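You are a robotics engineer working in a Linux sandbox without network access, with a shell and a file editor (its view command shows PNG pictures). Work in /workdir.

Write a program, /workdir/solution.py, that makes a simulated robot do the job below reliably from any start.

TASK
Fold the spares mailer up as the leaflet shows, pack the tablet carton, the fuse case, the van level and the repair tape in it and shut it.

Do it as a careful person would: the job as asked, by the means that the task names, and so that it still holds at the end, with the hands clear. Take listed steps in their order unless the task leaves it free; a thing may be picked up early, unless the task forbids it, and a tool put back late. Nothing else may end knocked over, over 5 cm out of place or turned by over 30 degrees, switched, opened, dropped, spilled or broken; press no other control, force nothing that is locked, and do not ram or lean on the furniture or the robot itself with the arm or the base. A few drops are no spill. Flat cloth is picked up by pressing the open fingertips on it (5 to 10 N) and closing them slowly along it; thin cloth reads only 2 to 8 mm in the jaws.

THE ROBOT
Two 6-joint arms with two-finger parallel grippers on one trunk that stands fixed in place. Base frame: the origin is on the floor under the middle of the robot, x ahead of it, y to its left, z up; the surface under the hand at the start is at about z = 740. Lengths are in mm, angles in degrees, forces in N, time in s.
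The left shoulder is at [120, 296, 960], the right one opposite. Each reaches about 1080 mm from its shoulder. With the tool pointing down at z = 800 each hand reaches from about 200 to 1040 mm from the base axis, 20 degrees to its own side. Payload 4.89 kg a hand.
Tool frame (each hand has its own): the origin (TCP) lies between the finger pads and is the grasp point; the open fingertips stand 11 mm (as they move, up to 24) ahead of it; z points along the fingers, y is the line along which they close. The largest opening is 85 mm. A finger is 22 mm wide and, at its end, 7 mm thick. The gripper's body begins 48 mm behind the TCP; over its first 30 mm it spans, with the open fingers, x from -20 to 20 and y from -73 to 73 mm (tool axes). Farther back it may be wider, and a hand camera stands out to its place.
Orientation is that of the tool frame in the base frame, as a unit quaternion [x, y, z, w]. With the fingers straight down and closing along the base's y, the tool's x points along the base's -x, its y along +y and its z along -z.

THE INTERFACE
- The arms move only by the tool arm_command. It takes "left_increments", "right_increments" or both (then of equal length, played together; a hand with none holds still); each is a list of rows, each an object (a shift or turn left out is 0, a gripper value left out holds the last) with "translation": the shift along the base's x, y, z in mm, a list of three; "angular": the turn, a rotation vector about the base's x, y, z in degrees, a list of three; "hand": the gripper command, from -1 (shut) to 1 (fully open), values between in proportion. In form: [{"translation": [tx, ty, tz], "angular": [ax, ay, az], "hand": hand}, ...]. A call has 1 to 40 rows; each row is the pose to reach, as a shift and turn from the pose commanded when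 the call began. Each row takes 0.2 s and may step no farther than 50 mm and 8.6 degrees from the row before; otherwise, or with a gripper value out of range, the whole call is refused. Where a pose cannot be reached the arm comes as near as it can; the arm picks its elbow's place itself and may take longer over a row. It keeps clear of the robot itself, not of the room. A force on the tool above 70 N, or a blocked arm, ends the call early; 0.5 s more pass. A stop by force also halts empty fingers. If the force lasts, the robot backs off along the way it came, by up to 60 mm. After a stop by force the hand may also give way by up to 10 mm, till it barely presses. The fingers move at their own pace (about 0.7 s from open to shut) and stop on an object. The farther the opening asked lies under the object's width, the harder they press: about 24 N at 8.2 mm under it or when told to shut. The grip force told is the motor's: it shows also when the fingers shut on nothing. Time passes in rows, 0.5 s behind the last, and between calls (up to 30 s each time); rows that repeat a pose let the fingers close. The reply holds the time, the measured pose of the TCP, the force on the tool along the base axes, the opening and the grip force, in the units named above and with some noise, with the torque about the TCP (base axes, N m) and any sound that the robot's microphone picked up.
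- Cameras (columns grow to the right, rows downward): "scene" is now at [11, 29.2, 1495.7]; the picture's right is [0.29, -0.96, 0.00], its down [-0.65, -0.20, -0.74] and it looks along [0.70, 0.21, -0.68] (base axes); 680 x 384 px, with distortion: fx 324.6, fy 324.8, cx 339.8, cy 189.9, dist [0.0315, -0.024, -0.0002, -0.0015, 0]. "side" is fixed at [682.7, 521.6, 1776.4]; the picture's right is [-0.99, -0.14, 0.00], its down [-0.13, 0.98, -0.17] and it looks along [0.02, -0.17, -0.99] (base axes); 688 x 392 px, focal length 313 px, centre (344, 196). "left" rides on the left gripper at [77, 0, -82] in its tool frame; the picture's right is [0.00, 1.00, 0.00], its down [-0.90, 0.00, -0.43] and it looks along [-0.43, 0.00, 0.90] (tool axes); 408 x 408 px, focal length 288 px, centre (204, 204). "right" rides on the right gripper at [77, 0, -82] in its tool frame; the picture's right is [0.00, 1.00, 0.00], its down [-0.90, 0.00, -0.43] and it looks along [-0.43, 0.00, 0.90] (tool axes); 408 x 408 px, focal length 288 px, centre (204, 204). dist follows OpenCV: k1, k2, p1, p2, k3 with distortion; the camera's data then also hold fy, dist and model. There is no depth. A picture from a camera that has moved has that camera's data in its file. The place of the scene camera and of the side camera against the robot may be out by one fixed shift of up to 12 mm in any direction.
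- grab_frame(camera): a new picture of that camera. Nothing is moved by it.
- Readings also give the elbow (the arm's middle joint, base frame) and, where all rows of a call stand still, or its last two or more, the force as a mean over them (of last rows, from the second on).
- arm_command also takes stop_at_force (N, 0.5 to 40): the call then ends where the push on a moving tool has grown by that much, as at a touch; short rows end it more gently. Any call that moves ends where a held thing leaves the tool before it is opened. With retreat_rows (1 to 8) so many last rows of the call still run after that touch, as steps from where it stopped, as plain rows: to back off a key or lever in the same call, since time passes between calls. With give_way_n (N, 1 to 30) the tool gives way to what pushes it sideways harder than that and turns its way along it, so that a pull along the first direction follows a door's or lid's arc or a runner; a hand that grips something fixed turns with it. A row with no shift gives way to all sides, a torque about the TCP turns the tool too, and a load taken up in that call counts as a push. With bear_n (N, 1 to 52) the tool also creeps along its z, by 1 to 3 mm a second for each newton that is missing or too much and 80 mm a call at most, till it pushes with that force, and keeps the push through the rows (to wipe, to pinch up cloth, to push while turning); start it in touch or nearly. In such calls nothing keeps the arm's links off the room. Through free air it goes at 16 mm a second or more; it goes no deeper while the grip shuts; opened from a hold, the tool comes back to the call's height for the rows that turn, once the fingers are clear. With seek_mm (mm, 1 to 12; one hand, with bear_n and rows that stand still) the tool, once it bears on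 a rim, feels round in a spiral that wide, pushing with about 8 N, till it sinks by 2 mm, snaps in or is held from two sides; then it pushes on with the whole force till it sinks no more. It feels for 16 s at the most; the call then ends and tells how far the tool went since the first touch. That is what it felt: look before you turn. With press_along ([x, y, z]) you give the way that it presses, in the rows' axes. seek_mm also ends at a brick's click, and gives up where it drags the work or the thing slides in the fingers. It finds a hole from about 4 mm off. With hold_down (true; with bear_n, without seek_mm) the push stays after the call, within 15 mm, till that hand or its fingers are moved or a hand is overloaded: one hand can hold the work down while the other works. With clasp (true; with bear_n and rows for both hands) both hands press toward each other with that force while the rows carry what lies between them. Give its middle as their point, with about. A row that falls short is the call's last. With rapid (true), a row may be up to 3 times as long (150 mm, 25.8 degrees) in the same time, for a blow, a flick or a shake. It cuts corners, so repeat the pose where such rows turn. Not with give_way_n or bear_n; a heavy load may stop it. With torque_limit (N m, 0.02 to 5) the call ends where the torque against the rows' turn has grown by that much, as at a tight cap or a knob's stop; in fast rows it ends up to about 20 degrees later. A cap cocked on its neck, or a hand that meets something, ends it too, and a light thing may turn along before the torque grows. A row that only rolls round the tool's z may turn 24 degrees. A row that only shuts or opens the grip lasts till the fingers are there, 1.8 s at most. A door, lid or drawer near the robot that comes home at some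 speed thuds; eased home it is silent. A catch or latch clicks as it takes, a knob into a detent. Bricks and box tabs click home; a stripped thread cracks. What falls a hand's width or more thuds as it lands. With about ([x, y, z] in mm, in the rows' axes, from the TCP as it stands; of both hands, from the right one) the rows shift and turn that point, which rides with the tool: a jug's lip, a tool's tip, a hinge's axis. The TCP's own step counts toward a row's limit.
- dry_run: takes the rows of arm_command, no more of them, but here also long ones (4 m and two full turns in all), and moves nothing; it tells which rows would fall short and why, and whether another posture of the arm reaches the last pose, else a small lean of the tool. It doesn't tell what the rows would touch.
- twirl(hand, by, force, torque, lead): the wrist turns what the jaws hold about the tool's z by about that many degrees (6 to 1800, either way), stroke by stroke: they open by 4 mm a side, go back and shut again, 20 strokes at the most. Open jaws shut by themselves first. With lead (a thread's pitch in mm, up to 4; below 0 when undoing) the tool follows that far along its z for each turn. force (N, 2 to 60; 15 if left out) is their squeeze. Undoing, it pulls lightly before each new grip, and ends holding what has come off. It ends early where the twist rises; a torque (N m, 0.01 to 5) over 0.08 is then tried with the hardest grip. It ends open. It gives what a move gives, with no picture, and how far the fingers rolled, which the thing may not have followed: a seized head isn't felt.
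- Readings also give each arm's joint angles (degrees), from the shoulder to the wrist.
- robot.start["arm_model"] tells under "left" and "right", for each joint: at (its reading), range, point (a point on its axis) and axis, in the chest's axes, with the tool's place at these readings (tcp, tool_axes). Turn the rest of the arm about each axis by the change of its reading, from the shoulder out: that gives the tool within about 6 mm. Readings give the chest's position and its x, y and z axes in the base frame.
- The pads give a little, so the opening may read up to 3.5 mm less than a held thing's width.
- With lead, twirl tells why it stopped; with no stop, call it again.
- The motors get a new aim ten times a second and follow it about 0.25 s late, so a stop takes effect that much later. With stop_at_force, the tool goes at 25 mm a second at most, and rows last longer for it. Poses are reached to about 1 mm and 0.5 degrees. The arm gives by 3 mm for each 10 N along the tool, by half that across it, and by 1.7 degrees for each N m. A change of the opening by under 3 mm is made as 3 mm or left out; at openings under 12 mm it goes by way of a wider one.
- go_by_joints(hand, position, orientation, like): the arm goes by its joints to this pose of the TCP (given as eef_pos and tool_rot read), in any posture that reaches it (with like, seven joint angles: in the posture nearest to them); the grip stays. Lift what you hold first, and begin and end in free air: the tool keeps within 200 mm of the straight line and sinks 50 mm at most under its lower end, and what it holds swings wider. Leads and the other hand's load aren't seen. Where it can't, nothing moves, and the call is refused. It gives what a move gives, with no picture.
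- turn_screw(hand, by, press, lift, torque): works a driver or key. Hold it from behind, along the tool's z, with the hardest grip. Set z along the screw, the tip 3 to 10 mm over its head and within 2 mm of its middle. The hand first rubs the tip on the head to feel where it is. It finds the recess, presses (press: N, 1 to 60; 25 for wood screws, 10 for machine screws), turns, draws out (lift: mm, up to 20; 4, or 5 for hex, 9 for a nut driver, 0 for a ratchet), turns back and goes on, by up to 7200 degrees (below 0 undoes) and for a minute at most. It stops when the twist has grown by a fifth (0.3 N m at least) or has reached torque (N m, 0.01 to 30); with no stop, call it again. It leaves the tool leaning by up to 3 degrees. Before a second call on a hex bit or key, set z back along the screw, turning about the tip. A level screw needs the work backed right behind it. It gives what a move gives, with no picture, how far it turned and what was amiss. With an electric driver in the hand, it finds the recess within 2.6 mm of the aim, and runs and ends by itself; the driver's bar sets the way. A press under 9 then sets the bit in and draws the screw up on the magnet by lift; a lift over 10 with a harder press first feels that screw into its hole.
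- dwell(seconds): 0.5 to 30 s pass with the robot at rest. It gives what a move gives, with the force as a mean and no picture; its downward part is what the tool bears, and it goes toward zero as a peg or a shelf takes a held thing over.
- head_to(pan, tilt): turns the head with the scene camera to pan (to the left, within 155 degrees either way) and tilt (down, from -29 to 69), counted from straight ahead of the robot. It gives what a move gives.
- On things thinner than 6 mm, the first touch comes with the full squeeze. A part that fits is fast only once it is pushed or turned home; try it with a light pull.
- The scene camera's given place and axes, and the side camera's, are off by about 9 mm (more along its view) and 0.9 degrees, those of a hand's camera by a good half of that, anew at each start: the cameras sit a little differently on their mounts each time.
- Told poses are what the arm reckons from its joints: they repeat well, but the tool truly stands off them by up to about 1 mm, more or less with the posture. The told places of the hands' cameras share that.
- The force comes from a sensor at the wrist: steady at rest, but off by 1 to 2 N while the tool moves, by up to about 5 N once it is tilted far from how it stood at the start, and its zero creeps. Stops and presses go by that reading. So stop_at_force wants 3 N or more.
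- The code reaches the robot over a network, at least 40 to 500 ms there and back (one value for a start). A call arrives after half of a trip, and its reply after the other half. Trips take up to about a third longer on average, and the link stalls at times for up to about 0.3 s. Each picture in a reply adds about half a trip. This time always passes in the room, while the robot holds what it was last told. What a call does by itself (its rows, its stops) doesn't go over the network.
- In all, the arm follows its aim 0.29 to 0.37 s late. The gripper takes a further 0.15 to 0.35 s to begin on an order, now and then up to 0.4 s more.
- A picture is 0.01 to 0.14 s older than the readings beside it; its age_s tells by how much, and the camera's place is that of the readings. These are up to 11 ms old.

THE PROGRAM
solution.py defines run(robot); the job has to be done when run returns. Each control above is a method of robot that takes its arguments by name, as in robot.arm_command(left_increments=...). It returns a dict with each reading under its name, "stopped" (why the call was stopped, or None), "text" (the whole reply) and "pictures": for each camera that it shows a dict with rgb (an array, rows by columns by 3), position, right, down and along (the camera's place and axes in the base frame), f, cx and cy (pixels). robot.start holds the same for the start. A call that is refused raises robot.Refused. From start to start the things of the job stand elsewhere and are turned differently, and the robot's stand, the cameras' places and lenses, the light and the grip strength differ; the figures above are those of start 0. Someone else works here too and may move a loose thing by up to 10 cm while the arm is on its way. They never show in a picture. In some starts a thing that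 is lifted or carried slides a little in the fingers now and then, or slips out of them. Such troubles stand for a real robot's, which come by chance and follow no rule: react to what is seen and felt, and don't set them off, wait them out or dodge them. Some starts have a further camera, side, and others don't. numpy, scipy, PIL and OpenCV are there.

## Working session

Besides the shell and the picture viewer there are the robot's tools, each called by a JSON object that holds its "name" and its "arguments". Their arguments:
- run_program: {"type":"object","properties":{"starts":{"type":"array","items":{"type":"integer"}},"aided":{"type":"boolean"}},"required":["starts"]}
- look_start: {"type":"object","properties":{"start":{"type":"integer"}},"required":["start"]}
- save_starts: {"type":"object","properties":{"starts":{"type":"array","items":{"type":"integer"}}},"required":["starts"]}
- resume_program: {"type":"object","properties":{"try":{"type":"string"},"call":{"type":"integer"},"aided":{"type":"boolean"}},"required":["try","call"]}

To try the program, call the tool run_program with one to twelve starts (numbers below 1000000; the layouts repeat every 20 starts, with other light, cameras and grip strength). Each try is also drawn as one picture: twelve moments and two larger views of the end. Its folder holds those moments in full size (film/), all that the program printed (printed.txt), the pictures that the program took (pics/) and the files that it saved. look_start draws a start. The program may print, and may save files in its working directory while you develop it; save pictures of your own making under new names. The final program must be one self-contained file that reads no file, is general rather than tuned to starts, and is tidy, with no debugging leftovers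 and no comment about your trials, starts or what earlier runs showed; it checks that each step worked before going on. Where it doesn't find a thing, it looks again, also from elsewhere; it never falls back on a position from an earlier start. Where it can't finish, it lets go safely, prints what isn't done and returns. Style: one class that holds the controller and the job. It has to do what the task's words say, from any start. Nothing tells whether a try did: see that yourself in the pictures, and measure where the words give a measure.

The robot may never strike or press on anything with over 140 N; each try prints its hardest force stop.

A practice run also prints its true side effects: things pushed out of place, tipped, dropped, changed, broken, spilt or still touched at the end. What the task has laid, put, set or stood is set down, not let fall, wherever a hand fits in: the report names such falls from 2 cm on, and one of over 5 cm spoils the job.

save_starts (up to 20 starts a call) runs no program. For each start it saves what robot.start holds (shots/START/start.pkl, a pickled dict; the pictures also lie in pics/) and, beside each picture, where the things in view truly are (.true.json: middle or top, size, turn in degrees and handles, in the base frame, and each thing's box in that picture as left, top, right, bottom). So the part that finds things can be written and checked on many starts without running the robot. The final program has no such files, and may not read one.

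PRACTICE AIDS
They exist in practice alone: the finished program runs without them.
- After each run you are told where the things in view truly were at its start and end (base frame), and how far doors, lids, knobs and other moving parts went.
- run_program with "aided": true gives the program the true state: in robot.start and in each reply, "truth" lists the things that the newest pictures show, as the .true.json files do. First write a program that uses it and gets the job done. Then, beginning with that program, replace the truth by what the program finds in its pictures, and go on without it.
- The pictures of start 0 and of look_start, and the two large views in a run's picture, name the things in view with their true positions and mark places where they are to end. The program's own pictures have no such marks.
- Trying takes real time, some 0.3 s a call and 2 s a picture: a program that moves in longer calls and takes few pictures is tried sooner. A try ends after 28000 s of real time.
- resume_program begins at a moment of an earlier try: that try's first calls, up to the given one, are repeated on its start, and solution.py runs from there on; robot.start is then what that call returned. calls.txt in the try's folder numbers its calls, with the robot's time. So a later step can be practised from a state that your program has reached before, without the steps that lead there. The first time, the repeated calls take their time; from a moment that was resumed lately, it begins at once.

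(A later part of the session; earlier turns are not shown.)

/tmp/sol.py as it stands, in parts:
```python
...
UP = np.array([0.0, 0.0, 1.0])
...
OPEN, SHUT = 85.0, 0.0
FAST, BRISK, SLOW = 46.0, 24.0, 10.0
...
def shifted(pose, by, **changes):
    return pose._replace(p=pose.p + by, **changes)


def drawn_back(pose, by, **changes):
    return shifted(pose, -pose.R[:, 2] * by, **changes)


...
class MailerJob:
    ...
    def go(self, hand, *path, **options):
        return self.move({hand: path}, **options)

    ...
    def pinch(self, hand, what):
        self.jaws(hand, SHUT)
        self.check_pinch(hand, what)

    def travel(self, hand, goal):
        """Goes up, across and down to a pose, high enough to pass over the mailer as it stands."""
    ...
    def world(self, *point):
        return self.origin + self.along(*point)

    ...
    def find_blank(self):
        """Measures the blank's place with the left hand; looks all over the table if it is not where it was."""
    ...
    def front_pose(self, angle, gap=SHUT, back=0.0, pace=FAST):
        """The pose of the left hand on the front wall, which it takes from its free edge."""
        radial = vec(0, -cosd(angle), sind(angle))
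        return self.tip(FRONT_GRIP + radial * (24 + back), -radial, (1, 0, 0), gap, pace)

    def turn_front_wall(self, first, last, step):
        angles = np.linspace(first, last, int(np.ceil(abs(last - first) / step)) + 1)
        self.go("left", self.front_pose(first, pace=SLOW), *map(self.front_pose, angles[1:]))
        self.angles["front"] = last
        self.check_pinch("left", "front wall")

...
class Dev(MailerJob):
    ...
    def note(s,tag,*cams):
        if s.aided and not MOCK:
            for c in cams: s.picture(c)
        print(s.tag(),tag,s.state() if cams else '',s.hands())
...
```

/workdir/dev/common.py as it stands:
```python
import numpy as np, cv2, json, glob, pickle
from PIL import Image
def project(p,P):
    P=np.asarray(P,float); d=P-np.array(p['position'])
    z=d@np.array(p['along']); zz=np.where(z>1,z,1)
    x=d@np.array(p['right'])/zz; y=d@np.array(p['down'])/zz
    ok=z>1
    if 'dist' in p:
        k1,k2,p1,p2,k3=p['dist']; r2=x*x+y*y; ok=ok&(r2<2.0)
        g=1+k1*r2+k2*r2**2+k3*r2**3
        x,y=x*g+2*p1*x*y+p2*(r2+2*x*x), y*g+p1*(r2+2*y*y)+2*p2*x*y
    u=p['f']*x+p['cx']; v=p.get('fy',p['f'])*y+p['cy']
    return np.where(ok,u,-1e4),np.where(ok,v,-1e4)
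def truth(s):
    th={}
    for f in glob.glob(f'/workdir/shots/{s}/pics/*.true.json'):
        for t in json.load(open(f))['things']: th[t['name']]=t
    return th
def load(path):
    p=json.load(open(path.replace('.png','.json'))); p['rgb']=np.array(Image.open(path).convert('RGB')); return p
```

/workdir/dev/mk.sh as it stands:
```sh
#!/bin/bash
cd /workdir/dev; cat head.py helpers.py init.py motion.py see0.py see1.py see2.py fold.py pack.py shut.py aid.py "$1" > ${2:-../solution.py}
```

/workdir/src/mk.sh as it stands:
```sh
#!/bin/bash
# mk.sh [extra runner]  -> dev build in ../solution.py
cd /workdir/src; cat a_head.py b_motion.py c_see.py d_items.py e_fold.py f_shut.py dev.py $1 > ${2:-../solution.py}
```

```bash
cd /workdir/runs; for s in 84 99 94; do echo == $s; cut -c1-220 028_start$s/log.txt | head -60; done; cat ../dev/crop.py
```

```text
== 84
35 t48 sight rt True [ 0.1 -0.7] 84
39 t56 sight vl True [-0.3  1. ] 0
42 t61 sight fc True [-1.   0.3] 0
46 t72 sight tc True [-0.6  0.6] 0
52 t84 track l True 0.29 moved 6 off [-1.   0.6] -0.0 tilt 0 
table [197. 273. 740.] 0.0 818.0 edge shift -8 now -281 work [440.  80. 740.] mounts {'right': array([-3.6,  3.3,  0.8,  0.4,  0.6,  0.3]), 'left': array([-0.1,  7.3, -0.3, -0. ,  0.1,  0.5])}
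55 t86 track l True 0.29 moved 0 off [-1.3  0.5] 0.0 tilt 0 
58 t90 sight vl True [0.  0.9] 0
62 t95 sight vl True [-0.5  1.3] 0
65 t101 pick['van level', 'left']   | L [-0. -1. -1.] 43.9 R [-0. -0. -0.] 85.2
69 t109 set_down['van level', 'left', 20]   | L [-1.  0. -0.] 64.0 R [-0.  0. -0.] 85.2
70 t114 slide[80]   | L [ 0. -0. -1.] 63.6 R [-0. -0.  0.] 85.2
73 t119 track l True 0.29 moved 0 off [-1.1  0.4] 0.1 tilt 0 
78 t132 slide[80]   | L [-0.  1. -0.] 0.0 R [-0. -1.  0.] 85.2
81 t136 track l True 0.27 moved 11 off [-0.3  1.5] 0.1 tilt 0 
84 t144 pinch['left', 'front wall']   | L [-1.  1.  3.] 6.0 R [ 0. -0. -0.] 85.2
   STOP 85 stopped in row 15 (left hand): the held thing left the tool; the commanded pose is now the measured one turn_front_wall/fetch_blank
87 t148 fetch_blank[] off [-0.9 55.1] 0.1 tilt 0 front=12  | L [-0.  0. -0.] 0.0 R [ 0. -0. -0.] 85.2
Trying again: the left hand has no hold on the front wall.
92 t155 track l True 0.26 moved 53 off [-0.6  1.9] -0.0 tilt 0 front=12
      crease front 84.0 true 12.2
95 t162 pinch['left', 'front wall']   | L [1. 0. 0.] 0.0 R [ 0. -1.  0.] 85.2
96 t162 fetch_blank[] off [-0.6  1.9] -0.0 tilt 0 front=12  | L [1. 0. 0.] 0.0 R [ 0. -1.  0.] 85.2
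Trying again: the left hand has no hold on the front wall.
101 t168 track l True 0.26 moved 3 off [-0.9 -0.9] 0.3 tilt 0 front=12
      crease front 90.0 true 12.2
104 t175 pinch['left', 'front wall']   | L [ 1.  0. -0.] 0.0 R [-0. -0. -0.] 85.2
105 t175 fetch_blank[] off [-0.9 -0.9] 0.3 tilt 0 front=12  | L [ 1.  0. -0.] 0.0 R [-0. -0. -0.] 85.2
Trying again: the left hand has no hold on the front wall.
110 t181 track l True 0.30 moved 1 off [-1.1  0.3] 0.2 tilt 0 front=12
      crease front 92.0 true 12.2
113 t188 pinch['left', 'front wall']   | L [-0. -0.  0.] 0.0 R [ 0. -1.  0.] 85.2
114 t188 fetch_blank[] off [-1.1  0.3] 0.2 tilt 0 front=12  | L [-0. -0.  0.] 0.0 R [ 0. -1.  0.] 85.2
Stopped: the left hand has no hold on the front wall.  Not done: folding the mailer, packing it, shutting it.
118 t195 end off [-1.1  0.3] 0.2 tilt 0   | L [ 0. -1. -1.] 27.9 R [ 0. -1.  0.] 85.2
== 99
35 t50 sight rt True [-0.5  0.4] -45
38 t54 sight vl True [-0.7  1.4] 0
41 t58 sight fc True [-0.4  0.6] 0
44 t62 sight tc True [1.3 0.5] -1
50 t73 track l True 0.31 moved 13 off [ 0.5 -0.5] -0.3 tilt 0 
table [220.4  67.9 740. ] 45.0 796.0 edge shift 10 now 118 work [480.  80. 740.] mounts {'right': array([-3. , -4.3, -0.9, -0.1,  0.2, -0.2]), 'left': array([-2.3,  6.1,  4.4, -0.3, -0. , -0.3])}
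53 t76 track l True 0.31 moved 1 off [0. 0.] -0.2 tilt 0 
56 t80 sight vl True [-0.6  1.4] 1
61 t91 sight vl True [-0.5 -2.1] 1
64 t97 pick['van level', 'right']   | L [-0. -0.  0.] 85.2 R [ 0.  0. -0.] 44.0
68 t105 set_down['van level', 'right', 20]   | L [-0.  0.  0.] 85.2 R [-0.  0. -0.] 63.9
72 t114 sight rt True [-0.8  0.5] 45
77 t125 sight rt True [-0.3 -0.7] 45
80 t130 pick['repair tape', 'right']   | L [-0.  0. -0.] 85.2 R [ 0. -0. -1.] 49.6
84 t140 set_down['repair tape', 'right', 20]   | L [-0. -1.  0.] 85.2 R [-0.  0. -0.] 70.4
85 t143 slide[80]   | L [-1. -0.  0.] 85.2 R [0. 0. 0.] 70.4
88 t147 track l True 0.32 moved 0 off [0.3 0.1] -0.3 tilt 0 
93 t160 slide[80]   | L [-0.  1. -0.] 0.0 R [ 0. -0. -0.] 70.4
96 t164 track l True 0.28 moved 10 off [ 0.3 -1.1] 0.5 tilt 0 
99 t172 pinch['left', 'front wall']   | L [-1.  2. -1.] 6.8 R [ 0. -0.  0.] 70.4
   STOP 101 stopped in row 9 (left hand): the held thing left the tool; the commanded pose is now the measured one fetch_blank/fold_front
103 t181 fetch_blank[] off [-217.  166.] -11.0 tilt 0 front=15  | L [-1.  0.  0.] 0.0 R [ 0.  0. -0.] 70.4
Trying again: the left hand has no hold on the front wall.
108 t189 track l False 0.06 moved 0 off [-217.  166.] -11.0 tilt 0 front=15
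111 t193 track l False 0.07 moved 0 off [-217.  166.] -11.0 tilt 0 front=15
117 t206 track l True 0.27 moved 19 off [0.4 0.9] 0.4 tilt 0 front=15
      crease front 76.0 true 14.8
120 t213 pinch['left', 'front wall']   | L [-1.  0. -0.] 0.0 R [-0.  0. -0.] 70.4
121 t213 fetch_blank[] off [0.4 0.9] 0.4 tilt 0 front=15  | L [-1.  0. -0.] 0.0 R [-0.  0. -0.] 70.4
Trying again: the left hand has no hold on the front wall.
126 t220 track l True 0.31 moved 0 off [0.3 1. ] 0.4 tilt 0 front=15
      crease front 76.0 true 14.8
129 t227 pinch['left', 'front wall']   | L [-0.  1.  0.] 0.0 R [-0.  0. -0.] 70.4
130 t227 fetch_blank[] off [0.3 1. ] 0.4 tilt 0 front=15  | L [-0.  1.  0.] 0.0 R [-0.  0. -0.] 70.4
Trying again: the left hand has no hold on the front wall.
135 t234 track l True 0.32 moved 1 off [0.9 1.2] 0.4 tilt 0 front=15
      crease front 78.0 true 14.8
138 t241 pinch['left', 'front wall']   | L [-1.  1. -1.] 0.0 R [-0.  0.  0.] 70.4
139 t241 fetch_blank[] off [0.9 1.2] 0.4 tilt 0 front=15  | L [-1.  1. -1.] 0.0 R [-0.  0.  0.] 70.4
Stopped: the left hand has no hold on the front wall.  Not done: folding the mailer, packing it, shutting it.
143 t248 end off [0.9 1.2] 0.4 tilt 0 front=15  | L [ 0. -0. -0.] 28.1 R [-0.  1. -0.] 70.4
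== 94
35 t56 sight rt True [-1.2  0. ] 63
38 t60 sight vl True [-1.7  0.3] 0
41 t66 sight fc True [-0.8 -1.1] 0
44 t70 sight tc True [ 0.8 -0.3] -1
50 t83 track l True 0.28 moved 24 off [1.4 0.7] -0.1 tilt 0 
table [252.9 106.1 740. ] 45.0 810.0 edge shift 14 now 118 work [490.  80. 740.] mounts {'right': array([-2.3,  3.7,  5.1,  0.4, -0.4, -0.5]), 'left': array([-3.1, -3.5,  2.9, -0.9, -0.3,  0.3])}
53 t86 track l True 0.28 moved 0 off [1.4 0.5] -0.1 tilt 0 
56 t91 sight tc True [ 1.  -0.3] -1
60 t97 sight tc True [-0.4  0.1] -1
63 t104 pick['tablet carton', 'left']   | L [-0.  0. -0.] 45.2 R [ 0. -1.  0.] 85.2
67 t116 set_down['tablet carton', 'left', 20]   | L [-0. -0.  0.] 64.7 R [ 1. -0.  0.] 85.2
71 t127 sight vl True [-1.5  0.6] -1
76 t139 sight vl True [0.6 1.4] 0
79 t146 pick['van level', 'right']   | L [-1.  0. -1.] 84.8 R [-0. -0. -0.] 43.9
83 t155 set_down['van level', 'right', 20]   | L [-1. -1. -0.] 84.8 R [-0. -0.  0.] 64.0
87 t165 sight rt True [-1.2  0.5] 63
92 t177 sight rt True [0.6 0.3] -27
95 t183 pick['repair tape', 'right']   | L [-1.  0. -0.] 84.8 R [-0. -0.  0.] 49.7
99 t193 set_down['repair tape', 'right', 20]   | L [-1. -0. -0.] 84.8 R [-0. -0. -0.] 69.9
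100 t196 twist[45]   | L [-2. -0. -0.] 84.8 R [ 0. -0.  1.] 69.9
103 t201 track l True 0.28 moved 1 off [1.9 0.6] -0.0 tilt 0 
   STOP 108 stopped in row 2 (left hand): the held thing left the tool; the commanded pose is now the measured one rub/twist
109 t216 twist[45]   | L [-0.  1. -1.] 51.2 R [-0. -0.  0.] 69.9
112 t220 track l True 0.28 moved 17 off [ 1.1 -2.1] 0.1 tilt 0 
   STOP 117 stopped in row 2 (left hand): the held thing left the tool; the commanded pose is now the measured one rub/twist
118 t234 twist[45]   | L [-1.  1. -0.] 51.2 R [-1. -1.  1.] 69.9
121 t239 track l True 0.27 moved 8 off [-2.1  1.2] -0.6 tilt 0 
126 t254 slide[80]   | L [-0.  1. -1.] 0.0 R [-0. -1.  1.] 69.9
129 t258 track l True 0.29 moved 9 off [-2.4 -1.1] 0.7 tilt 0 
134 t270 slide[32]   | L [-0.  1. -1.] 0.0 R [ 0. -1.  0.] 69.9
137 t274 track l True 0.28 moved 4 off [ 1.  -1.1] -0.2 tilt 0 
140 t283 pinch['left', 'front wall']   | L [ 1. -1.  0.] 6.4 R [ 0. -0.  0.] 69.9
   STOP 143 stopped in row 6 (left hand): the held thing left the tool; the commanded pose is now the measured one turn_front_wall/fetch_blank
145 t295 fetch_blank[] off [ 2. 55.] 1.0 tilt 0 front=19  | L [-1.  0.  4.] 0.0 R [-0. -0.  0.] 69.9
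Trying again: the left hand has no hold on the front wall.
150 t305 track l True 0.24 moved 54 off [0.4 2.8] 0.6 tilt 0 front=20
      crease front 24.0 true 20.4
   STOP 155 stopped in row 2 (left hand): the held thing left the tool; the commanded pose is now the measured one rub/twist
156 t319 twist[-25]   | L [-1.  0. -0.] 51.2 R [-1. -1.  0.] 69.9
159 t324 track l True 0.32 moved 12 off [-0.4  1.8] 0.4 tilt 0 front=20
   STOP 164 stopped in row 2 (left hand): the held thing left the tool; the commanded pose is now the measured one rub/twist
165 t338 twist[-15]   | L [-2.  0. -0.] 51.2 R [ 0. -1.  0.] 69.9
168 t344 track l True 0.32 moved 3 off [-1.5  1.3] -0.3 tilt 0 front=20
   STOP 173 stopped in row 2 (left hand): the held thing left the tool; the commanded pose is now the measured one rub/twist
174 t357 twist[-15]   | L [-2.  0. -0.] 51.6 R [-0. -0.  1.] 69.9
177 t363 track l True 0.32 moved 4 off [-1.6  1.3] 0.1 tilt 0 front=20
   STOP 182 stopped in row 2 (left hand): the held thing left the tool; the commanded pose is now the measured one rub/twist
183 t376 twist[-15]   | L [-2.  0. -0.] 51.2 R [-0. -1.  0.] 69.9
186 t380 track l True 0.29 moved 3 off [-1.8  0.4] -0.0 tilt 0 front=21
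191 t394 slide[68]   | L [-0.  0. -2.] 0.0 R [ 0. -1.  1.] 69.9
194 t399 track l True 0.30 moved 11 off [-1.5  0.5] -0.1 tilt 0 front=21
   TEXT 195 left hand out of reach, approached as far as the arm can: row 15 (row 15: the arm would meet the robot's body; short by 7.0 mm and 0.0 degrees) travel/fetch_blank
196 t403 fetch_blank[] off [-1.5  0.5] -0.1 tilt 0 front=21  | L [ 1.  0. -2.] 85.2 R [-0. -1. -0.] 69.9
Trying again: the left hand fell short of its aim.
   TEXT 198 left hand out of reach, approached as far as the arm can: row 4 (row 4: the arm would meet the robot's body; short by 14.0 mm and 0.0 degrees) back_off/free_hands
   TEXT 199 left hand out of reach, approached as far as the arm can: row 1 (row 1: the arm would meet the robot's body; short by 14.0 mm and 0.0 degrees) travel/watch
200 t408 fetch_blank[] off [-1.5  0.5] -0.1 tilt 0 front=21  | L [ 1. -1. -1.] 85.2 R [-0. -1. -0.] 69.9
Trying again: the left hand fell short of its aim.
   TEXT 202 left hand out of reach, approached as far as the arm can: row 1 (row 1: the arm would meet the robot's body; short by 23.0 mm and 0.0 degrees) back_off/free_hands
   TEXT 203 left hand out of reach, approached as far as the arm can: row 1 (row 1: the arm would meet the robot's body; short by 13.0 mm and 0.0 degrees) travel/watch
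import json,glob,sys,numpy as np,cv2
from PIL import Image
from common import *
run=sys.argv[1]; cam=sys.argv[2]; a,b=int(sys.argv[3]),int(sys.argv[4]); cols=int(sys.argv[5]); Z=int(sys.argv[6]) if len(sys.argv)>6 else 320
S=json.load(open(f'../runs/{run}/shots.json')); F=[f for f in sorted(glob.glob(f'../runs/{run}/pics/*.png'))]
F=F[-len(S):]
out=[]
for s,f in zip(S,F):
    if not(a<=s['n']<=b) or s['camera'] not in cam: continue
    p=load(f); im=p['rgb']
    if s['camera']=='scene' and s['origin']:
        u,v=project(p,np.array(s['origin'])+(0,0,110)); W=75; K=Z/2/W
        im=cv2.warpAffine(im,np.array([[K,0,K*(W-u+.5)],[0,K,K*(W-v+.5)]],float),(Z,Z),flags=cv2.INTER_CUBIC)
    else: im=cv2.resize(im,(Z,Z),interpolation=cv2.INTER_AREA)
    im=np.clip(255*(im/255.)**.8,0,255).astype('u1'); cv2.putText(im,str(s['n']),(3,14),0,.5,(255,255,0),1)
    out.append(im)
while len(out)%cols: out.append(out[0]*0)
Image.fromarray(np.vstack([np.hstack(out[i:i+cols]) for i in range(0,len(out),cols)])).save('/tmp/m.png'); print(len(out))
```

```bash
cd /workdir/runs; grep -H "pinch\['left', 'front wall\|fetch_blank\[" 02[2-5]*/log.txt 028*/log.txt | cut -c1-200 | grep -v " 0.0 R" ; diff <(sed -n '/def fetch_blank/,/def fold_ear/p' 025_start60/solution.py) <(sed -n '/def fetch_blank/,/def fold_ear/p' 028_start84/solution.py); diff <(sed -n '/def line_up/,/def route/p' 025_start60/solution.py) <(sed -n '/def line_up/,/def route/p' 028_start84/solution.py); sed -n 80,90p 028_start84/calls.txt | cut -c1-400
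```

```text
025_start60/log.txt:99 t210 pinch['left', 'front wall']   | L [1. 0. 3.] 4.0 R [ 0. -0. -1.] 70.4
025_start60/log.txt:106 t246 fetch_blank[] off [ 1. -9.] 0.0 tilt 0 front=98  | L [-9.  3. 33.] 4.7 R [ 0. -1. -0.] 70.4
025_start60/log.txt:346 t812 pinch['left', 'front wall']   | L [ 0. -0.  0.] 2.8 R [-0.  0. -0.] 85.2
025_start62/log.txt:99 t170 pinch['left', 'front wall']   | L [ 1. -0.  4.] 4.1 R [-0. -0.  0.] 70.0
025_start62/log.txt:106 t204 fetch_blank[] off [ 1. -7.] 0.0 tilt 0 front=96  | L [-10.   4.  30.] 4.3 R [-0. -0.  0.] 70.0
025_start62/log.txt:374 t715 pinch['left', 'front wall']   | L [-0.  0. -0.] 2.8 R [-2.  0.  1.] 85.3
025_start63/log.txt:146 t272 fetch_blank[] off [ 0.7 -1.2] -0.1 tilt 0   | L [-1.  1.  0.] 85.2 R [ 0. -0. -0.] 70.3
025_start69/log.txt:125 t242 pinch['left', 'front wall']   | L [ 4. -2.  2.] 5.2 R [-0.  0. -0.] 85.2
025_start69/log.txt:132 t275 fetch_blank[] off [ 2. -8.] 0.0 tilt 0 front=99  | L [-7.  3. 30.] 5.2 R [-0.  0. -0.] 85.2
025_start69/log.txt:368 t788 pinch['left', 'front wall']   | L [-0.  0.  0.] 2.9 R [-1.  1. -1.] 85.2
028_start83/log.txt:131 t254 pinch['left', 'front wall']   | L [ 1.  2. -1.] 6.8 R [-0.  0.  0.] 71.3
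028_start84/log.txt:84 t144 pinch['left', 'front wall']   | L [-1.  1.  3.] 6.0 R [ 0. -0. -0.] 85.2
028_start86/log.txt:127 t236 pinch['left', 'front wall']   | L [-3.  1.  0.] 6.8 R [-0. -0. -1.] 85.3
028_start90/log.txt:110 t188 pinch['left', 'front wall']   | L [-0. -1.  3.] 6.9 R [0. 1. 0.] 69.9
028_start94/log.txt:140 t283 pinch['left', 'front wall']   | L [ 1. -1.  0.] 6.4 R [ 0. -0.  0.] 69.9
028_start94/log.txt:196 t403 fetch_blank[] off [-1.5  0.5] -0.1 tilt 0 front=21  | L [ 1.  0. -2.] 85.2 R [-0. -1. -0.] 69.9
028_start94/log.txt:200 t408 fetch_blank[] off [-1.5  0.5] -0.1 tilt 0 front=21  | L [ 1. -1. -1.] 85.2 R [-0. -1. -0.] 69.9
028_start94/log.txt:204 t412 fetch_blank[] off [-1.5  0.5] -0.1 tilt 0 front=21  | L [ 1. -0. -1.] 85.2 R [-0. -1. -0.] 69.9
028_start99/log.txt:99 t172 pinch['left', 'front wall']   | L [-1.  2. -1.] 6.8 R [ 0. -0.  0.] 70.4
8c8
<             angle, gap = 30.0, OPEN
---
>             angle, gap, dip = FRONT_PITCH, OPEN, 8
10,13c10,14
<             angle, gap = max(60.0, self.angles["front"]), 40.0
<         clear = self.front_pose(angle, gap, back=70)
<         self.travel("left", clear)
<         self.go("left", clear, self.front_pose(angle, gap, pace=15.0))
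---
>             angle, gap, dip = max(60.0, self.angles["front"]), 40.0, 0
>         grip = self.front_pose(angle, gap, pace=15.0)
>         clear = drawn_back(shifted(grip, -UP * dip), 45)
>         self.travel("left", clear._replace(pace=FAST))
>         self.go("left", clear, shifted(grip, -UP * dip), grip)
7a8
>             at_edge = [shifted(self.front_pose(FRONT_PITCH, back=back), self.inward * min(0, overhang - 12)) for back in (0, 45)]
9a11,12
>             elif skew > least + 18 and min(spare_reach("left", pose) for pose in at_edge) < 10:
>                 self.twist(-15)
80 136.2 s arm_command
81 136.2 s grab_frame
82 140.2 s arm_command
83 142.0 s arm_command
84 143.9 s arm_command
85 147.6 s arm_command
86 148.5 s arm_command
87 148.6 s grab_frame
88 150.3 s arm_command
89 151.6 s arm_command
90 154.0 s arm_command
```

```bash
cd /workdir/dev; cat mkres.py; cat mall.sh; cat mock2.py; cat data.py; cat lay.py | head -60
```

```text
"""mkres.py RUN N codefile : dev build that restores the state of RUN at call N and then runs the code (j = job)"""
import sys,json,pickle,os,numpy as np
run,n,code=sys.argv[1],int(sys.argv[2]),open(sys.argv[3]).read()
S=json.load(open(f'/workdir/runs/{run}/shots.json')); s=[x for x in S if x['n']>=n][0]
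d=pickle.load(open(f'/workdir/runs/{run}/survey.pkl','rb'))
F=d['fixtures'][:-1][::4].round().tolist()+[d['fixtures'][-1].tolist()]
t=f'''
def run(robot):
    j=Dev(robot); A=np.array
    j.corner,j.edge,j.inward,j.depth,j.workplace=[A(x) for x in {s['table']}]
    j.fixtures=cKDTree(A({F})); j.origin=A({s['origin']}); j.yaw={s['yaw']}; j.angles={s['angles']}
    j.items={{k:(A(v[0]),v[1]) for k,v in {s['items']}.items()}}; j.mount_errors={{k:A(v) for k,v in {s['mounts']}.items()}}
    for h in SIDE:
        if j.opening(h)<11: j.aim[h]=j.aim[h]._replace(gap=SHUT)
'''+''.join('    '+l+'\n' for l in code.split('\n'))
open('/tmp/res.py','w').write(t); os.system('/workdir/src/mk.sh /tmp/res.py'); print(s['n'],s['caller'],s['angles'],list(s['items']))
(python3 mock2.py 1 0 1 2 3 4 5 6 7 8 9 > /tmp/m1.txt 2>&1) & python3 mock2.py 1 10 11 12 13 14 15 16 17 18 19 > /tmp/m2.txt 2>&1; wait; cat /tmp/m1.txt /tmp/m2.txt | grep -v "The mailer is folded" | cut -c1-300
import sys,pickle,importlib.util,numpy as np,glob,os
sys.path.insert(0,'/workdir/dev')
from geo import Arm,gripper,pdist,Rot,A,rz,unit
from common import truth,load as loadpic
from mock import old,segd
from scipy.spatial import cKDTree as K
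MOD=[]
class Mock:
    class Refused(Exception): pass
    def __init__(s,n,verbose=1):
        s.start=pickle.load(open(f'/workdir/shots/{n}/start.pkl','rb')); s.T=truth(n); s.no=n; s.v=verbose; s.start.pop('truth',0)
        s.arm={h:Arm(h,s.start) for h in('left','right')}; s.q={h:a.q0.copy() for h,a in s.arm.items()}
        s.cmd={h:a.fk(a.q0)[:2] for h,a in s.arm.items()}; s.g={h:85. for h in s.arm}; s.t=0; s.job=None; s.n=0; s.pics=0
    def leaflet(s):
        j=s.job; P=j.fixtures.data[:-1]; P=P[:len(P)//5]; u=(P-j.corner[:2])@j.edge[:2]; v=(P-j.corner[:2])@j.inward[:2]
        k=(v>330)&(u<1150); v0=np.percentile(v[k],1); k&=v<v0+50; u0,u1=u[k].min(),u[k].max()
        if s.v>1: print('   leaflet u %.0f %.0f v %.0f'%(u0,u1,v0))
        a,b=np.meshgrid(np.linspace(u0,u0+430,43),np.linspace(0,1,34)); a=a.ravel()[:,None]; b=b.ravel()[:,None]
        s.leaf=K(j.corner+a*j.edge+(v0+135*b)*j.inward+b*A(0,0,265))
        if 'leaflet' in s.T:
            L=s.T['leaflet']; a,b=np.meshgrid(np.linspace(-210,210,43),np.linspace(0,1,34)); s.leaf=K(A(*L['centre'][:2],740)+np.c_[a.ravel(),-96+135*b.ravel(),265*b.ravel()]@rz(L['yaw']).T)
    def state(s,stopped=None):
        o={'t':s.t,'stopped':stopped,'text':'','pictures':{}}
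        for h in s.arm:
            p,R=s.cmd[h]; o[h+'_eef_pos']=list(p); o[h+'_tool_rot']=list(Rot.from_matrix(R).as_quat()); o[h+'_grip_width']=round(max(s.g[h],2.5),1); o[h+'_wrist_force']=[0,0,0]; o[h+'_grasp_force']=20
        return o
    def arm_command(s,left_increments=None,right_increments=None,**kw):
        s.n+=1; inc={h:r for h,r in(('left',left_increments),('right',right_increments)) if r}; N=len(next(iter(inc.values()))); assert N<=40 and all(len(r)==N for r in inc.values())
        base=dict(s.cmd); msg={}; touch={}; stop=None; j=s.job
        f=sys._getframe(); names=[]
        while f:
            if f.f_code.co_filename.endswith('sol.py') and f.f_code.co_name not in('call','move','go','run','jaws','f','insist','<genexpr>'): names.append(f'{f.f_code.co_name}:{f.f_lineno}')
            f=f.f_back
        nm=' '.join(names)
        if 'stop_at_force' in kw and not nm.startswith('pick'): N=max(1,N-3); stop=f'stopped in row {N}: as much as was asked'
        def worst(k,v,i):
            if k not in msg or v<msg[k][0]: msg[k]=(round(float(v),1),i)
        for i in range(N):
            for h,r in inc.items():
                p=base[h][0]+r[i]['translation']; R=Rot.from_rotvec(r[i]['angular'],degrees=True).as_matrix()@base[h][1]
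                dp=np.linalg.norm(p-s.cmd[h][0]); da=np.linalg.norm(Rot.from_matrix(R@s.cmd[h][1].T).as_rotvec(degrees=True))
                assert dp<=50 and da<=8.6,(dp,da,names)
                q,e=s.arm[h].ik(p,R,s.q[h]); dq=abs(q-s.q[h]).max(); s.q[h]=q; s.cmd[h]=(p,R); s.g[h]=(r[i]['hand']+1)*42.5
                if e>1: worst(h+' IK',-e,i)
                if dq>25: worst(h+' jump',-dq,i)
                m=np.minimum(q-s.arm[h].lim[:,0],s.arm[h].lim[:,1]-q)
                if m.min()<6: worst(f'{h} limit{m.argmin()}',m.min(),i)
                if abs(np.sin(np.radians(q[4])))<.2: worst(h+' sing',abs(np.sin(np.radians(q[4])))*57,i)
                sp=MOD[0].spare_reach(h,MOD[0].Pose(p,R))
                if sp<15 and np.linalg.norm(p[:2]-MOD[0].ARM_AXIS[h])<750: worst(h+' BODY',sp,i)
                H=gripper(s.g[h])@R.T+p
                if j.corner is not None:
                    low=H[H[:,2]<746]
                    if len(low):
                        low=low[j.inside_table(low)>-5]
                        if len(low) and low[:,2].min()<741 and 'rub' not in nm: worst(h+' table',low[:,2].min()-740,i)
                    low=H[H[:,2]<775]
                    if len(low) and j.items:
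                        d=np.hypot(np.maximum(j.gaps(low,j.handling).min(0),0),np.maximum(low[:,2]-759,0)).min()
                        if d<10: worst(h+' item',d,i)
                    if s.v>1 and j.origin is not None:
                        L=(H-j.origin)@rz(j.yaw); L=L[(L[:,2]<235)&(abs(L[:,0])<235)&(L[:,1]>-130)&(L[:,1]<290)]
                        if len(L):
                            for k,d in pdist(L,{old(k):v for k,v in j.angles.items()}).items():
                                if d<4: touch.setdefault(h[0]+':'+k,[]).append(i)
            C={h:s.arm[h].capsules(s.q[h]) for h in s.arm}
            d=min(segd(a,b,c,e)-r1-r2 for a,b,r1 in C['left'][2:] for c,e,r2 in C['right'][2:])
            if d<25: worst('arms',d,i)
            if np.linalg.norm(s.cmd['left'][0]-s.cmd['right'][0])<320:
                Hs=[gripper(s.g[h])[::5]@s.cmd[h][1].T+s.cmd[h][0] for h in s.arm]; d=K(Hs[0]).query(Hs[1],distance_upper_bound=30)[0].min()
                if d<20: worst('hands',d,i)
            for h in inc:
                for a,b,r in C[h][2:5]:
                    z=min(a[2],b[2])-r-740
                    if z<20: worst(h+' wristlow',z,i)
                    for w in a+(b-a)*np.linspace(0,1,5)[:,None]:
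                        if w[0]-r<100 and abs(w[1])-r<150: worst(h+' trunk',w[0]-r,i)
                if j.corner is not None:
                    G=gripper(s.g[h])[::7]
                    P=np.vstack([np.c_[a+(b-a)*np.linspace(0,1,10)[:,None],np.full(10,r)] for a,b,r in C[h][2:]]+[np.c_[G@s.cmd[h][1].T+s.cmd[h][0],np.zeros(len(G))]])
                    d=(s.leaf.query(P[:,:3],distance_upper_bound=120)[0]-P[:,3]).min()
                    if d<15: worst(h+' leaflet',d,i)
                    if j.origin is not None and j.angles['back'] and not j.angles['lid'] and 'raise_back' not in nm and 'shut_lid' not in nm:
                        Q=np.vstack([np.c_[a+(b-a)*np.linspace(0,1,10)[:,None],np.full(10,r+5)] for a,b,r in C[h][1:5]]); L=(Q[:,:3]-j.origin)@rz(j.yaw)
                        d=min((np.linalg.norm(np.maximum(abs(L-c)-e,0),axis=1)-Q[:,3]).min() for c,e in((A(0,58,110),A(84,4,111)),(A(0,58,110),A(135,4,53)),(A(0,0,30),A(100,58,30))))
                        if d<6.5: worst(h+' armbox',d,i)
                    d=(j.depth-(P[:,:3]-j.corner)@j.inward-P[:,3]).min()
                    if d<15: worst(h+' wall',d,i)
        s.t+=N*.2+.9
        touch={k:v for k,v in touch.items() if s.v>2 or not any(w in names[0] for w in('roll_side','fold_ear','_front_wall','raise_back','rub','fetch_blank','latch','crease_wing','fold_tuck','shut_lid','pinch'))}
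        if s.v and (msg or touch): print('      call',s.n,N,names[:3],msg,{k:(v[0],v[-1]) for k,v in touch.items()})
        return s.state(stop)
    def grab_frame(s,camera):
        s.t+=.4; s.pics+=1; return {'pictures':{camera:s.start['pictures'][camera]},'text':''}
    def head_to(s,**k): s.t+=1.5; return s.state()
    def dwell(s,seconds): s.t+=seconds+.4; return s.state()
def module():
    out=f'/tmp/{os.getpid()}sol.py'; os.system(f'/workdir/src/mk.sh "" {out}')
    sp=importlib.util.spec_from_file_location('solution',out); m=importlib.util.module_from_spec(sp); sp.loader.exec_module(m); m.MOCK=True; MOD.append(m); return m
def table(j,shot):
    n=j.robot.no; F=glob.glob(f'/workdir/runs/*_start*/survey.pkl'); F=[f for f in F if int(f.split('start')[1].split('/')[0])%20==n]
    if F:
        d=pickle.load(open(sorted(F)[-1],'rb')); j.corner,j.edge,j.inward,j.depth,j.fixtures=d['corner'],d['edge'],d['inward'],d['depth'],K(d['fixtures'])
    else:
        if os.path.exists(f'/workdir/runs/021_start{n+20}'):
            import data; shot=data.pic([x for x in data.shots(f'021_start{n+20}') if x['camera']=='scene'][0])
        type(j).__mro__[-2].find_table(j,shot)
    j.robot.leaflet()
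if __name__=='__main__':
    m=module(); v=int(sys.argv[1]); os.system('/workdir/src/mk.sh "" /tmp/sol.py')
    class J(m.MailerJob):
        def __init__(s,r): super().__init__(r); r.job=s; s.held={}; s.handling=None
        def mount_error(s,*a): return np.zeros(6)
        def refine_edge(s,*a): pass
        def find_table(s,shot): table(s,shot)
        def draw_nearer(s,n):
            r=super().draw_nearer(n); c=s.items[n][0]
            if r: s.items[n]=(c+30*m.heading(m.homeward(s.rubbed,c)),s.items[n][1]); out.append('drag '+s.rubbed[0]+' '+m.short(n))
            return r
        def search_mailer(s,*a): M=s.robot.T['spares mailer']; return A(*M['centre'][:2],740),M['yaw']
        def track(s,shot,shapes=0):
            s.view=(shot,0)
            if shapes and len(shapes)>1: s.angles.update(shapes[-1])
            return True
        def crease_angle(s,n,*a): return s.angles[n]
        def spot_item(s,shot,n,*a): t=s.robot.T[n]; return A(*t['centre'][:2],740),t['yaw']
        def sight(s,*a): return True
        def hold_of(s,n,h,e): s.look(h); return e
        def lies_in_mailer(s,n): s.inn=not getattr(s,'inn',True); return s.inn and bool(s.items)
        def holds(s,h): return True
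        def jaws(s,h,g): s.held[h]=False; super().jaws(h,g)
        def pinch(s,h,w): s.jaws(h,0.); s.held[h]=True
        def pinches(s,h): return s.held.get(h)
        def opening(s,h): return 9.5 if s.aim[h].gap==0 else super().opening(h) if hasattr(s,'held') else 85
        def latch_side_wall(s,side): s.held[m.HAND[side]]=True; super().latch_side_wall(side)
        def take_readings(s,r): s.readings=r; s.clicks=2
        def look_at_item(s,n,h): s.handling=n; super().look_at_item(n,h)
        def park(s,h): super().park(h)
        def fold_ear(s,*a): s.handling=None; super().fold_ear(*a)
        def pick(s,n,h,packing=False):
            g=super().pick(n,h,packing); s.last='%s%.0f/c%.0f'%(h[0],np.degrees(np.arccos(-g.pose.R[2,2])),g.cost)
            if packing and g.cost>10: out.append(f'pack {m.short(n)} {s.last}')
            return g
        def set_aside(s,n):
            super().set_aside(n); out.append(f'{m.short(n)} {s.last}->{s.items[n][0][:2].astype(int)}'); s.robot.spots[n]=s.items[n]
        def find_blank(s): s.handling=None; super().find_blank()
        def rub(s,*a): s.rubbed=a[0]; super().rub(*a)
        def twist(s,a):
            s.rubbed=0; super().twist(a)
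            if s.rubbed: out.append('twist %.0f clear %.0f'%(a,s.clearance(m.swept([(s.origin,s.yaw)]))))
        def slide(s,a):
            s.rubbed=0; super().slide(a)
            if s.rubbed: out.append('slide %.0f clear %.0f'%(a,s.clearance(m.swept([(s.origin,s.yaw)]))))
        def turn_front_wall(s,a,b,c):
            if b==90 and a<90: out.append('route %.0f %s'%(s.clearance(m.swept(s.route())),s.workplace[:2].astype(int)))
            super().turn_front_wall(a,b,c)
    J.opening=lambda s,h:(9.5 if s.aim[h].gap==0 else s.readings[h+'_grip_width']) if hasattr(s,'held') else 85
    for n in sys.argv[2:]:
        r=Mock(int(n),v); print('== start',n); out=[]; r.spots={}; j=J(r); j.run(); print('  ',', '.join(out),'| t',round(r.t))
import json,glob,numpy as np
from common import load
def shots(run):
    S=json.load(open(f'/workdir/runs/{run}/shots.json')); F=sorted(glob.glob(f'/workdir/runs/{run}/pics/*.png')); F=[f for f in F if '/000_' not in f][-len(S):]
    for s,f in zip(S,F): s['file']=f; assert f.endswith(s['camera']+'.png')
    return S
import importlib.util,pickle,os,time
def module():
    os.system('/workdir/dev/mk.sh /dev/null /tmp/sol.py')
    sp=importlib.util.spec_from_file_location('solution','/tmp/sol.py'); m=importlib.util.module_from_spec(sp); sp.loader.exec_module(m); m.MOCK=True; return m
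def job(m):
    class R: start=pickle.load(open('/workdir/shots/0/start.pkl','rb'))
    return m.MailerJob(R)
def pic(s):
    p=load(s['file'])
    for k in('position','right','down','along'): p[k]=np.array(p[k],float)
    return p
R21=[f'021_start{n}' for n in (20,21,23,24,26,29,32,34,38,39)]
np.set_printoptions(suppress=True,precision=1,linewidth=200)
from mock2 import *
import cv2
m=module(); ims=[]
for n in map(int,sys.argv[1:]):
    r=Mock(n,0); j=type('J',(m.MailerJob,),{})(r); r.job=j; table(j,j.picture('scene')); j.workplace=j.choose_workplace()
    im=np.full((560,440,3),255,'u1'); px=lambda p:(int((800-p[1])/2.6),int((1300-p[0])/2.6))
    im=np.full((480,560,3),255,'u1')
    c=j.corner; P=[c,c+j.edge*1500,c+j.edge*1500+j.inward*j.depth,c+j.inward*j.depth]
    cv2.polylines(im,[np.array([px(p) for p in P])],1,(0,100,200))
    for p in j.fixtures.data[::9]: cv2.circle(im,px(p),0,(180,180,180))
    for p in r.leaf.data[::43*3].tolist()+r.leaf.data[:43].tolist()+r.leaf.data[42::43*3].tolist(): cv2.circle(im,px(p),1,(0,0,0))
    M=r.T['spares mailer']
    for p in m.swept([(A(*M['centre'][:2],740),M['yaw'])]): cv2.circle(im,px(p),0,(0,80,140))
    for p in j.work_ground(): cv2.circle(im,px(p),0,(0,200,0))
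    o=[]
    for (k,(l,w,h)),col in zip(m.ITEMS.items(),((120,120,0),(255,0,0),(0,200,200),(0,0,255))):
        t=r.T[k]; Q=A(t['centre'])+np.array([(a*l/2,b*w/2,0) for a,b in((1,1),(1,-1),(-1,-1),(-1,1))])@rz(t['yaw']).T
        cv2.fillPoly(im,[np.array([px(p) for p in Q])],col)
        o.append('%s L%.0f R%.0f'%(m.short(k),*[np.linalg.norm(A(t['centre'][:2])-m.ARM_AXIS[h]) for h in('left','right')]))
    for h in m.ARM_AXIS: cv2.circle(im,px(m.ARM_AXIS[h]),int(920/2.6),(200,150,200))
    cv2.putText(im,str(n),(5,20),0,.7,(0,0,0)); print(n,o); ims.append(im)
while len(ims)%3: ims.append(ims[0]*0)
cv2.imwrite('/tmp/m.png',np.vstack([np.hstack(ims[i:i+3]) for i in range(0,len(ims),3)]))
```

```bash
cd /workdir/dev; cat > /tmp/c1.py <<'E'
P,LEAD,DIP=45.,13,18
j.find_blank()
j.origin=j.world(0,LEAD,0)
grip=j.front_pose(P,OPEN,pace=15.)
low=shifted(grip,-UP*DIP)
clear=drawn_back(low,40)
j.travel('left',clear._replace(pace=FAST))
j.go('left',clear,low); j.note('low','scene','left')
j.go('left',*[low._replace(gap=60.)]*3); j.note('60','scene','left')
j.go('left',grip._replace(gap=30.,pace=5.)); j.note('30','scene','left')
j.pinch('left','front wall'); j.note('pinched','scene','left')
j.turn_front_wall(P,90.,4); j.note('90','scene','left')
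E
python3 mkres.py 028_start84 81 /tmp/c1.py
```

```text
81 ['look', 'watch', '<genexpr>', 'found', 'find_blank', 'line_up'] {'base': 0.0, 'front': 0.0, 'back': 0.0, 'lid': 0.0, 'tuck': 0.0, 'right front ear': 0.0, 'right back ear': 0.0, 'right outer wall': 0.0, 'right wall top': 0.0, 'right inner wall': 0.0, 'right wing': 0.0, 'left front ear': 0.0, 'left back ear': 0.0, 'left outer wall': 0.0, 'left wall top': 0.0, 'left inner wall': 0.0, 'left wing': 0.0} ['tablet carton', 'fuse case', 'van level', 'repair tape']
```

{"name": "resume_program", "arguments": {"try": "028_start84", "call": 81, "aided": true}}

```text
start 84: the program ran to its end; ended at 154 s after 19 calls; force stops 0; side effects: spares front is still touched; picture: runs/029_start84/film.png
truly, at the start (base frame, mm): spares mailer middle [779.0, 151.0, 741.0], turned -173.0 degrees; tablet carton middle [1025.0, -16.0, 749.0], turned 1.0 degrees; spares mailer inside top [779.0, 147.0, 743.0], turned -173.0 degrees; fuse case middle [1059.0, 198.0, 749.0], turned 129.0 degrees; van level middle [467.0, 126.0, 748.0], turned -37.0 degrees; repair tape middle [583.0, -121.0, 749.0], turned -21.0 degrees; leaflet middle [740.0, -310.0, 873.0], turned -178.0 degrees; spares mailer right front ear middle [649.0, 220.0, 741.0], turned to -0.0 degrees (shut 90.0, open 0.0); spares mailer tuck flap middle [810.0, -96.0, 741.0], turned to -0.0 degrees (shut 90.0, open 0.0); spares mailer right lid wing middle [692.0, -31.0, 741.0], turned to 0.0 degrees (shut 90.0, open 0.0); spares mailer front wall middle [768.0, 236.0, 741.0], turned to 0.0 degrees (shut 90.0, open 0.0); spares mailer right outer wall middle [652.0, 136.0, 741.0], turned to -0.0 degrees (shut 90.0, open 0.0);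 spares mailer right wall top middle [620.0, 132.0, 741.0], turned to 0.0 degrees (shut 90.0, open 0.0); spares mailer right inner wall middle [588.0, 128.0, 741.0], turned to 0.0 degrees (shut 90.0, open 0.0); spares mailer lid middle [800.0, -17.0, 741.0], turned to -0.0 degrees (shut 90.0, open 0.0); spares mailer right back ear middle [670.0, 53.0, 741.0], turned to 0.0 degrees (shut 90.0, open 0.0)
truly, at the end (base frame, mm): spares mailer middle [792.0, 207.0, 741.0], turned -173.0 degrees; tablet carton middle [1025.0, -16.0, 749.0], turned 1.0 degrees; spares mailer inside top [793.0, 203.0, 743.0], turned -173.0 degrees; fuse case middle [1059.0, 198.0, 749.0], turned 129.0 degrees; van level middle [261.0, -21.0, 748.0], turned -66.0 degrees; repair tape middle [583.0, -121.0, 749.0], turned -21.0 degrees; spares mailer front wall middle [784.0, 272.0, 769.0], turned to 70.6 degrees (shut 90.0, open 0.0); spares mailer left front ear middle [903.0, 287.0, 768.0], turned to 0.0 degrees (shut 90.0, open 0.0); spares mailer left outer wall middle [919.0, 223.0, 742.0], turned to 0.1 degrees (shut 90.0, open 0.0); spares mailer right front ear middle [665.0, 257.0, 768.0], turned to 0.0 degrees (shut 90.0, open 0.0); spares mailer left wall top middle [951.0, 227.0, 742.0], turned to -0.0 degrees (shut 90.0, open 0.0); spares mailer back wall middle [803.0, 122.0, 742.0], turned to -0.0 degrees (shut 90.0, open 0.0); spares mailer left inner wall middle [982.0, 232.0, 742.0], turned to -0.0 degrees (shut 90.0, open 0.0); spares mailer right outer wall middle [666.0, 190.0, 742.0], turned to 0.2 degrees (shut 90.0, open 0.0); spares mailer left back ear middle [922.0, 139.0, 742.0], turned to 0.1 degrees (shut 90.0, open 0.0); spares mailer right wall top middle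 [634.0, 186.0, 742.0], turned to 0.0 degrees (shut 90.0, open 0.0)
truly, parts that move: spares mailer right front ear turns from 90 (shut) to 0 (open) degrees: -0 at the start, -0 to -0 on the way, 0 at the end; spares mailer tuck flap turns from 90 (shut) to 0 (open) degrees: -0 at the start, -0 to -0 on the way, -0 at the end; spares mailer right lid wing turns from 90 (shut) to 0 (open) degrees: 0 at the start, 0 to 0 on the way, 0 at the end; spares mailer front wall turns from 90 (shut) to 0 (open) degrees: 0 at the start, 0 to 70.6 on the way, 70.6 at the end; spares mailer right outer wall turns from 90 (shut) to 0 (open) degrees: -0 at the start, -0 to 0.2 on the way, 0.2 at the end; spares mailer right wall top turns from 90 (shut) to 0 (open) degrees: 0 at the start, 0 to 0 on the way, 0 at the end; spares mailer right inner wall turns from 90 (shut) to 0 (open) degrees: 0 at the start, 0 to 0 on the way, 0 at the end; spares mailer lid turns from 90 (shut) to 0 (open) degrees: -0 at the start, -0 to -0 on the way, 0 at the end
```

```bash
cd /workdir/dev; cat ../runs/029_start84/log.txt | cut -c1-200; python3 crop.py 029_start84 "scene left" 0 100 5 320
```

```text
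3 t138 track l True 0.27 moved 11 off [-0.3  1.4] 0.1 tilt 0 
7 t144 low off [ -0.3 -11.6] 0.1 tilt 0   | L [-1.  2.  1.] 85.2 R [ 0. -1.  0.] 85.2
10 t146 60 off [ 0.1 -1.6] 0.1 tilt 0   | L [-1.  2.  2.] 60.1 R [ 0. -0.  0.] 85.2
13 t148 30 off [-0.2 17.7] -0.9 tilt 4   | L [-0.  2.  1.] 30.0 R [ 0. -0. -0.] 85.2
14 t150 pinch['left', 'front wall']   | L [-1. -1.  6.] 6.0 R [ 0. -0.  0.] 85.2
16 t150 pinched off [-1.1 18.8] -0.9 tilt 0 front=33  | L [-1. -1.  6.] 6.0 R [ 0. -0.  0.] 85.2
19 t153 90 off [-1.2 17.8] -0.9 tilt 0 front=71  | L [-5. -1. 22.] 7.5 R [ 0. -1.  0.] 85.2
15
```

View /tmp/m.png

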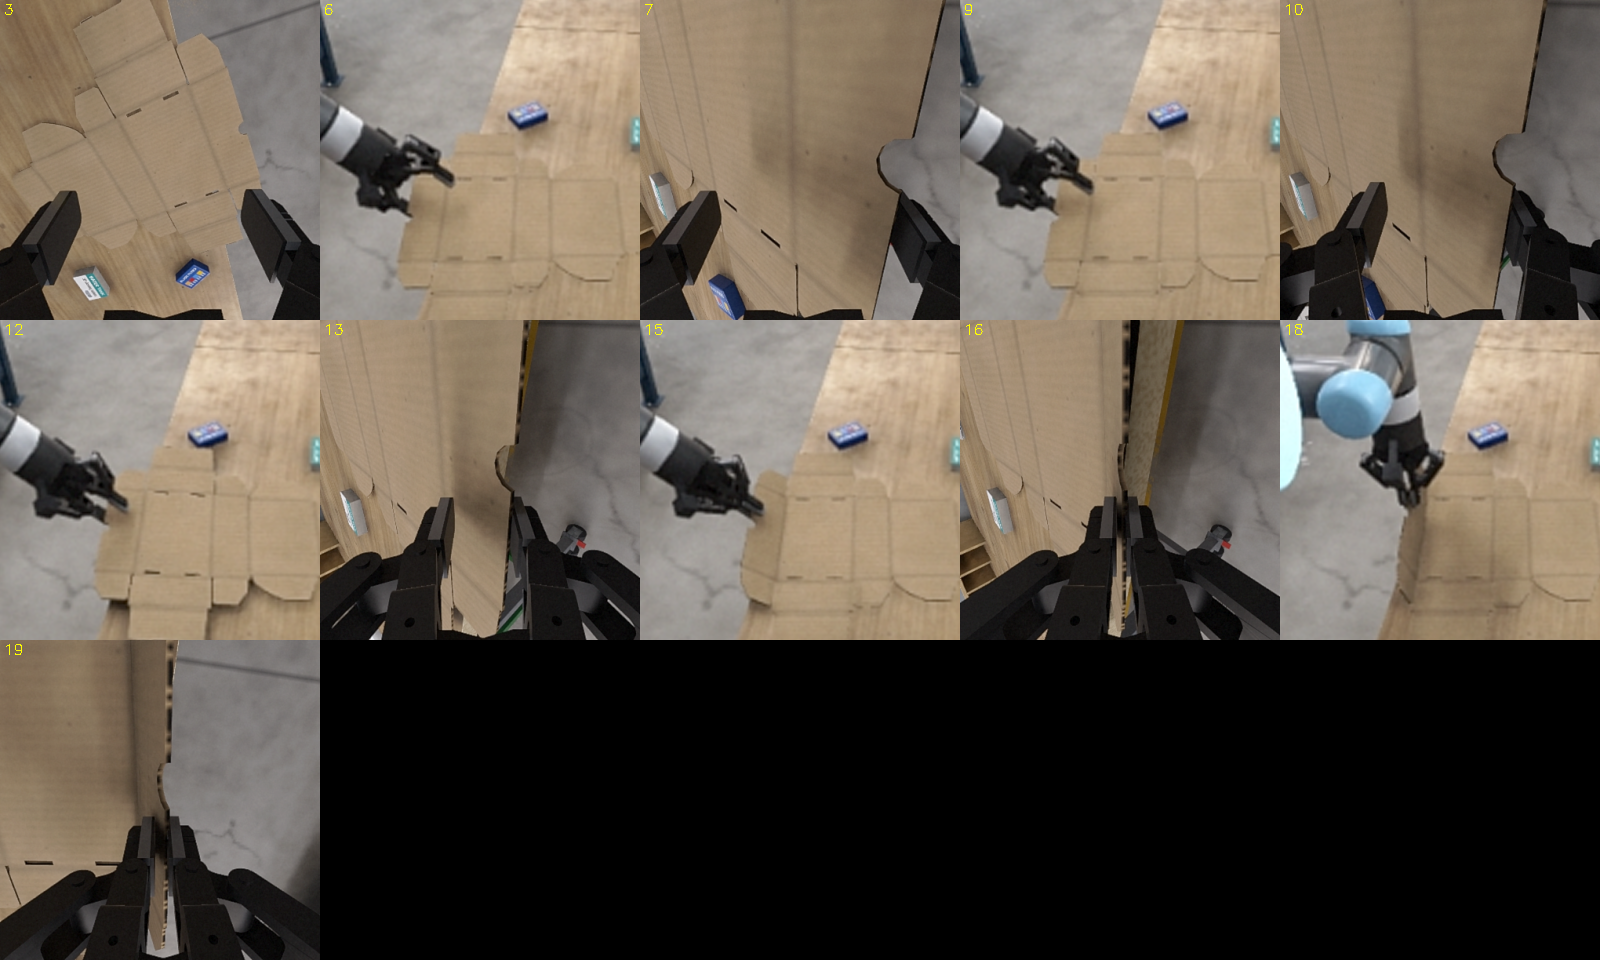

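```bash
cd /workdir/dev; cat > /tmp/c1.py <<'E'
P,LEAD,DIP,LIFT=30.,17,4,6
j.find_blank()
j.origin=j.world(0,LEAD,0)
grip=j.front_pose(P,OPEN,pace=15.)
low=shifted(grip,-UP*DIP)
clear=drawn_back(low,45)
j.travel('left',clear._replace(pace=FAST))
j.go('left',clear,low); j.note('low','scene','left')
j.go('left',*[low._replace(gap=60.)]*3); j.note('60','scene','left')
j.go('left',shifted(grip,UP*LIFT,gap=30.,pace=5.)); j.note('30','scene','left')
j.pinch('left','front wall'); j.note('pinched','scene','left')
for a,b in ((P,60),(60,90)):
    j.go('left',*[shifted(j.front_pose(x),UP*LIFT) for x in np.linspace(a,b,8)]); j.note(str(b),'scene','left')
j.go('left',j.front_pose(90,pace=3.)); j.note('down','scene','left')
E
python3 mkres.py 028_start84 81 /tmp/c1.py >/dev/null
```

```text
(no output)
```

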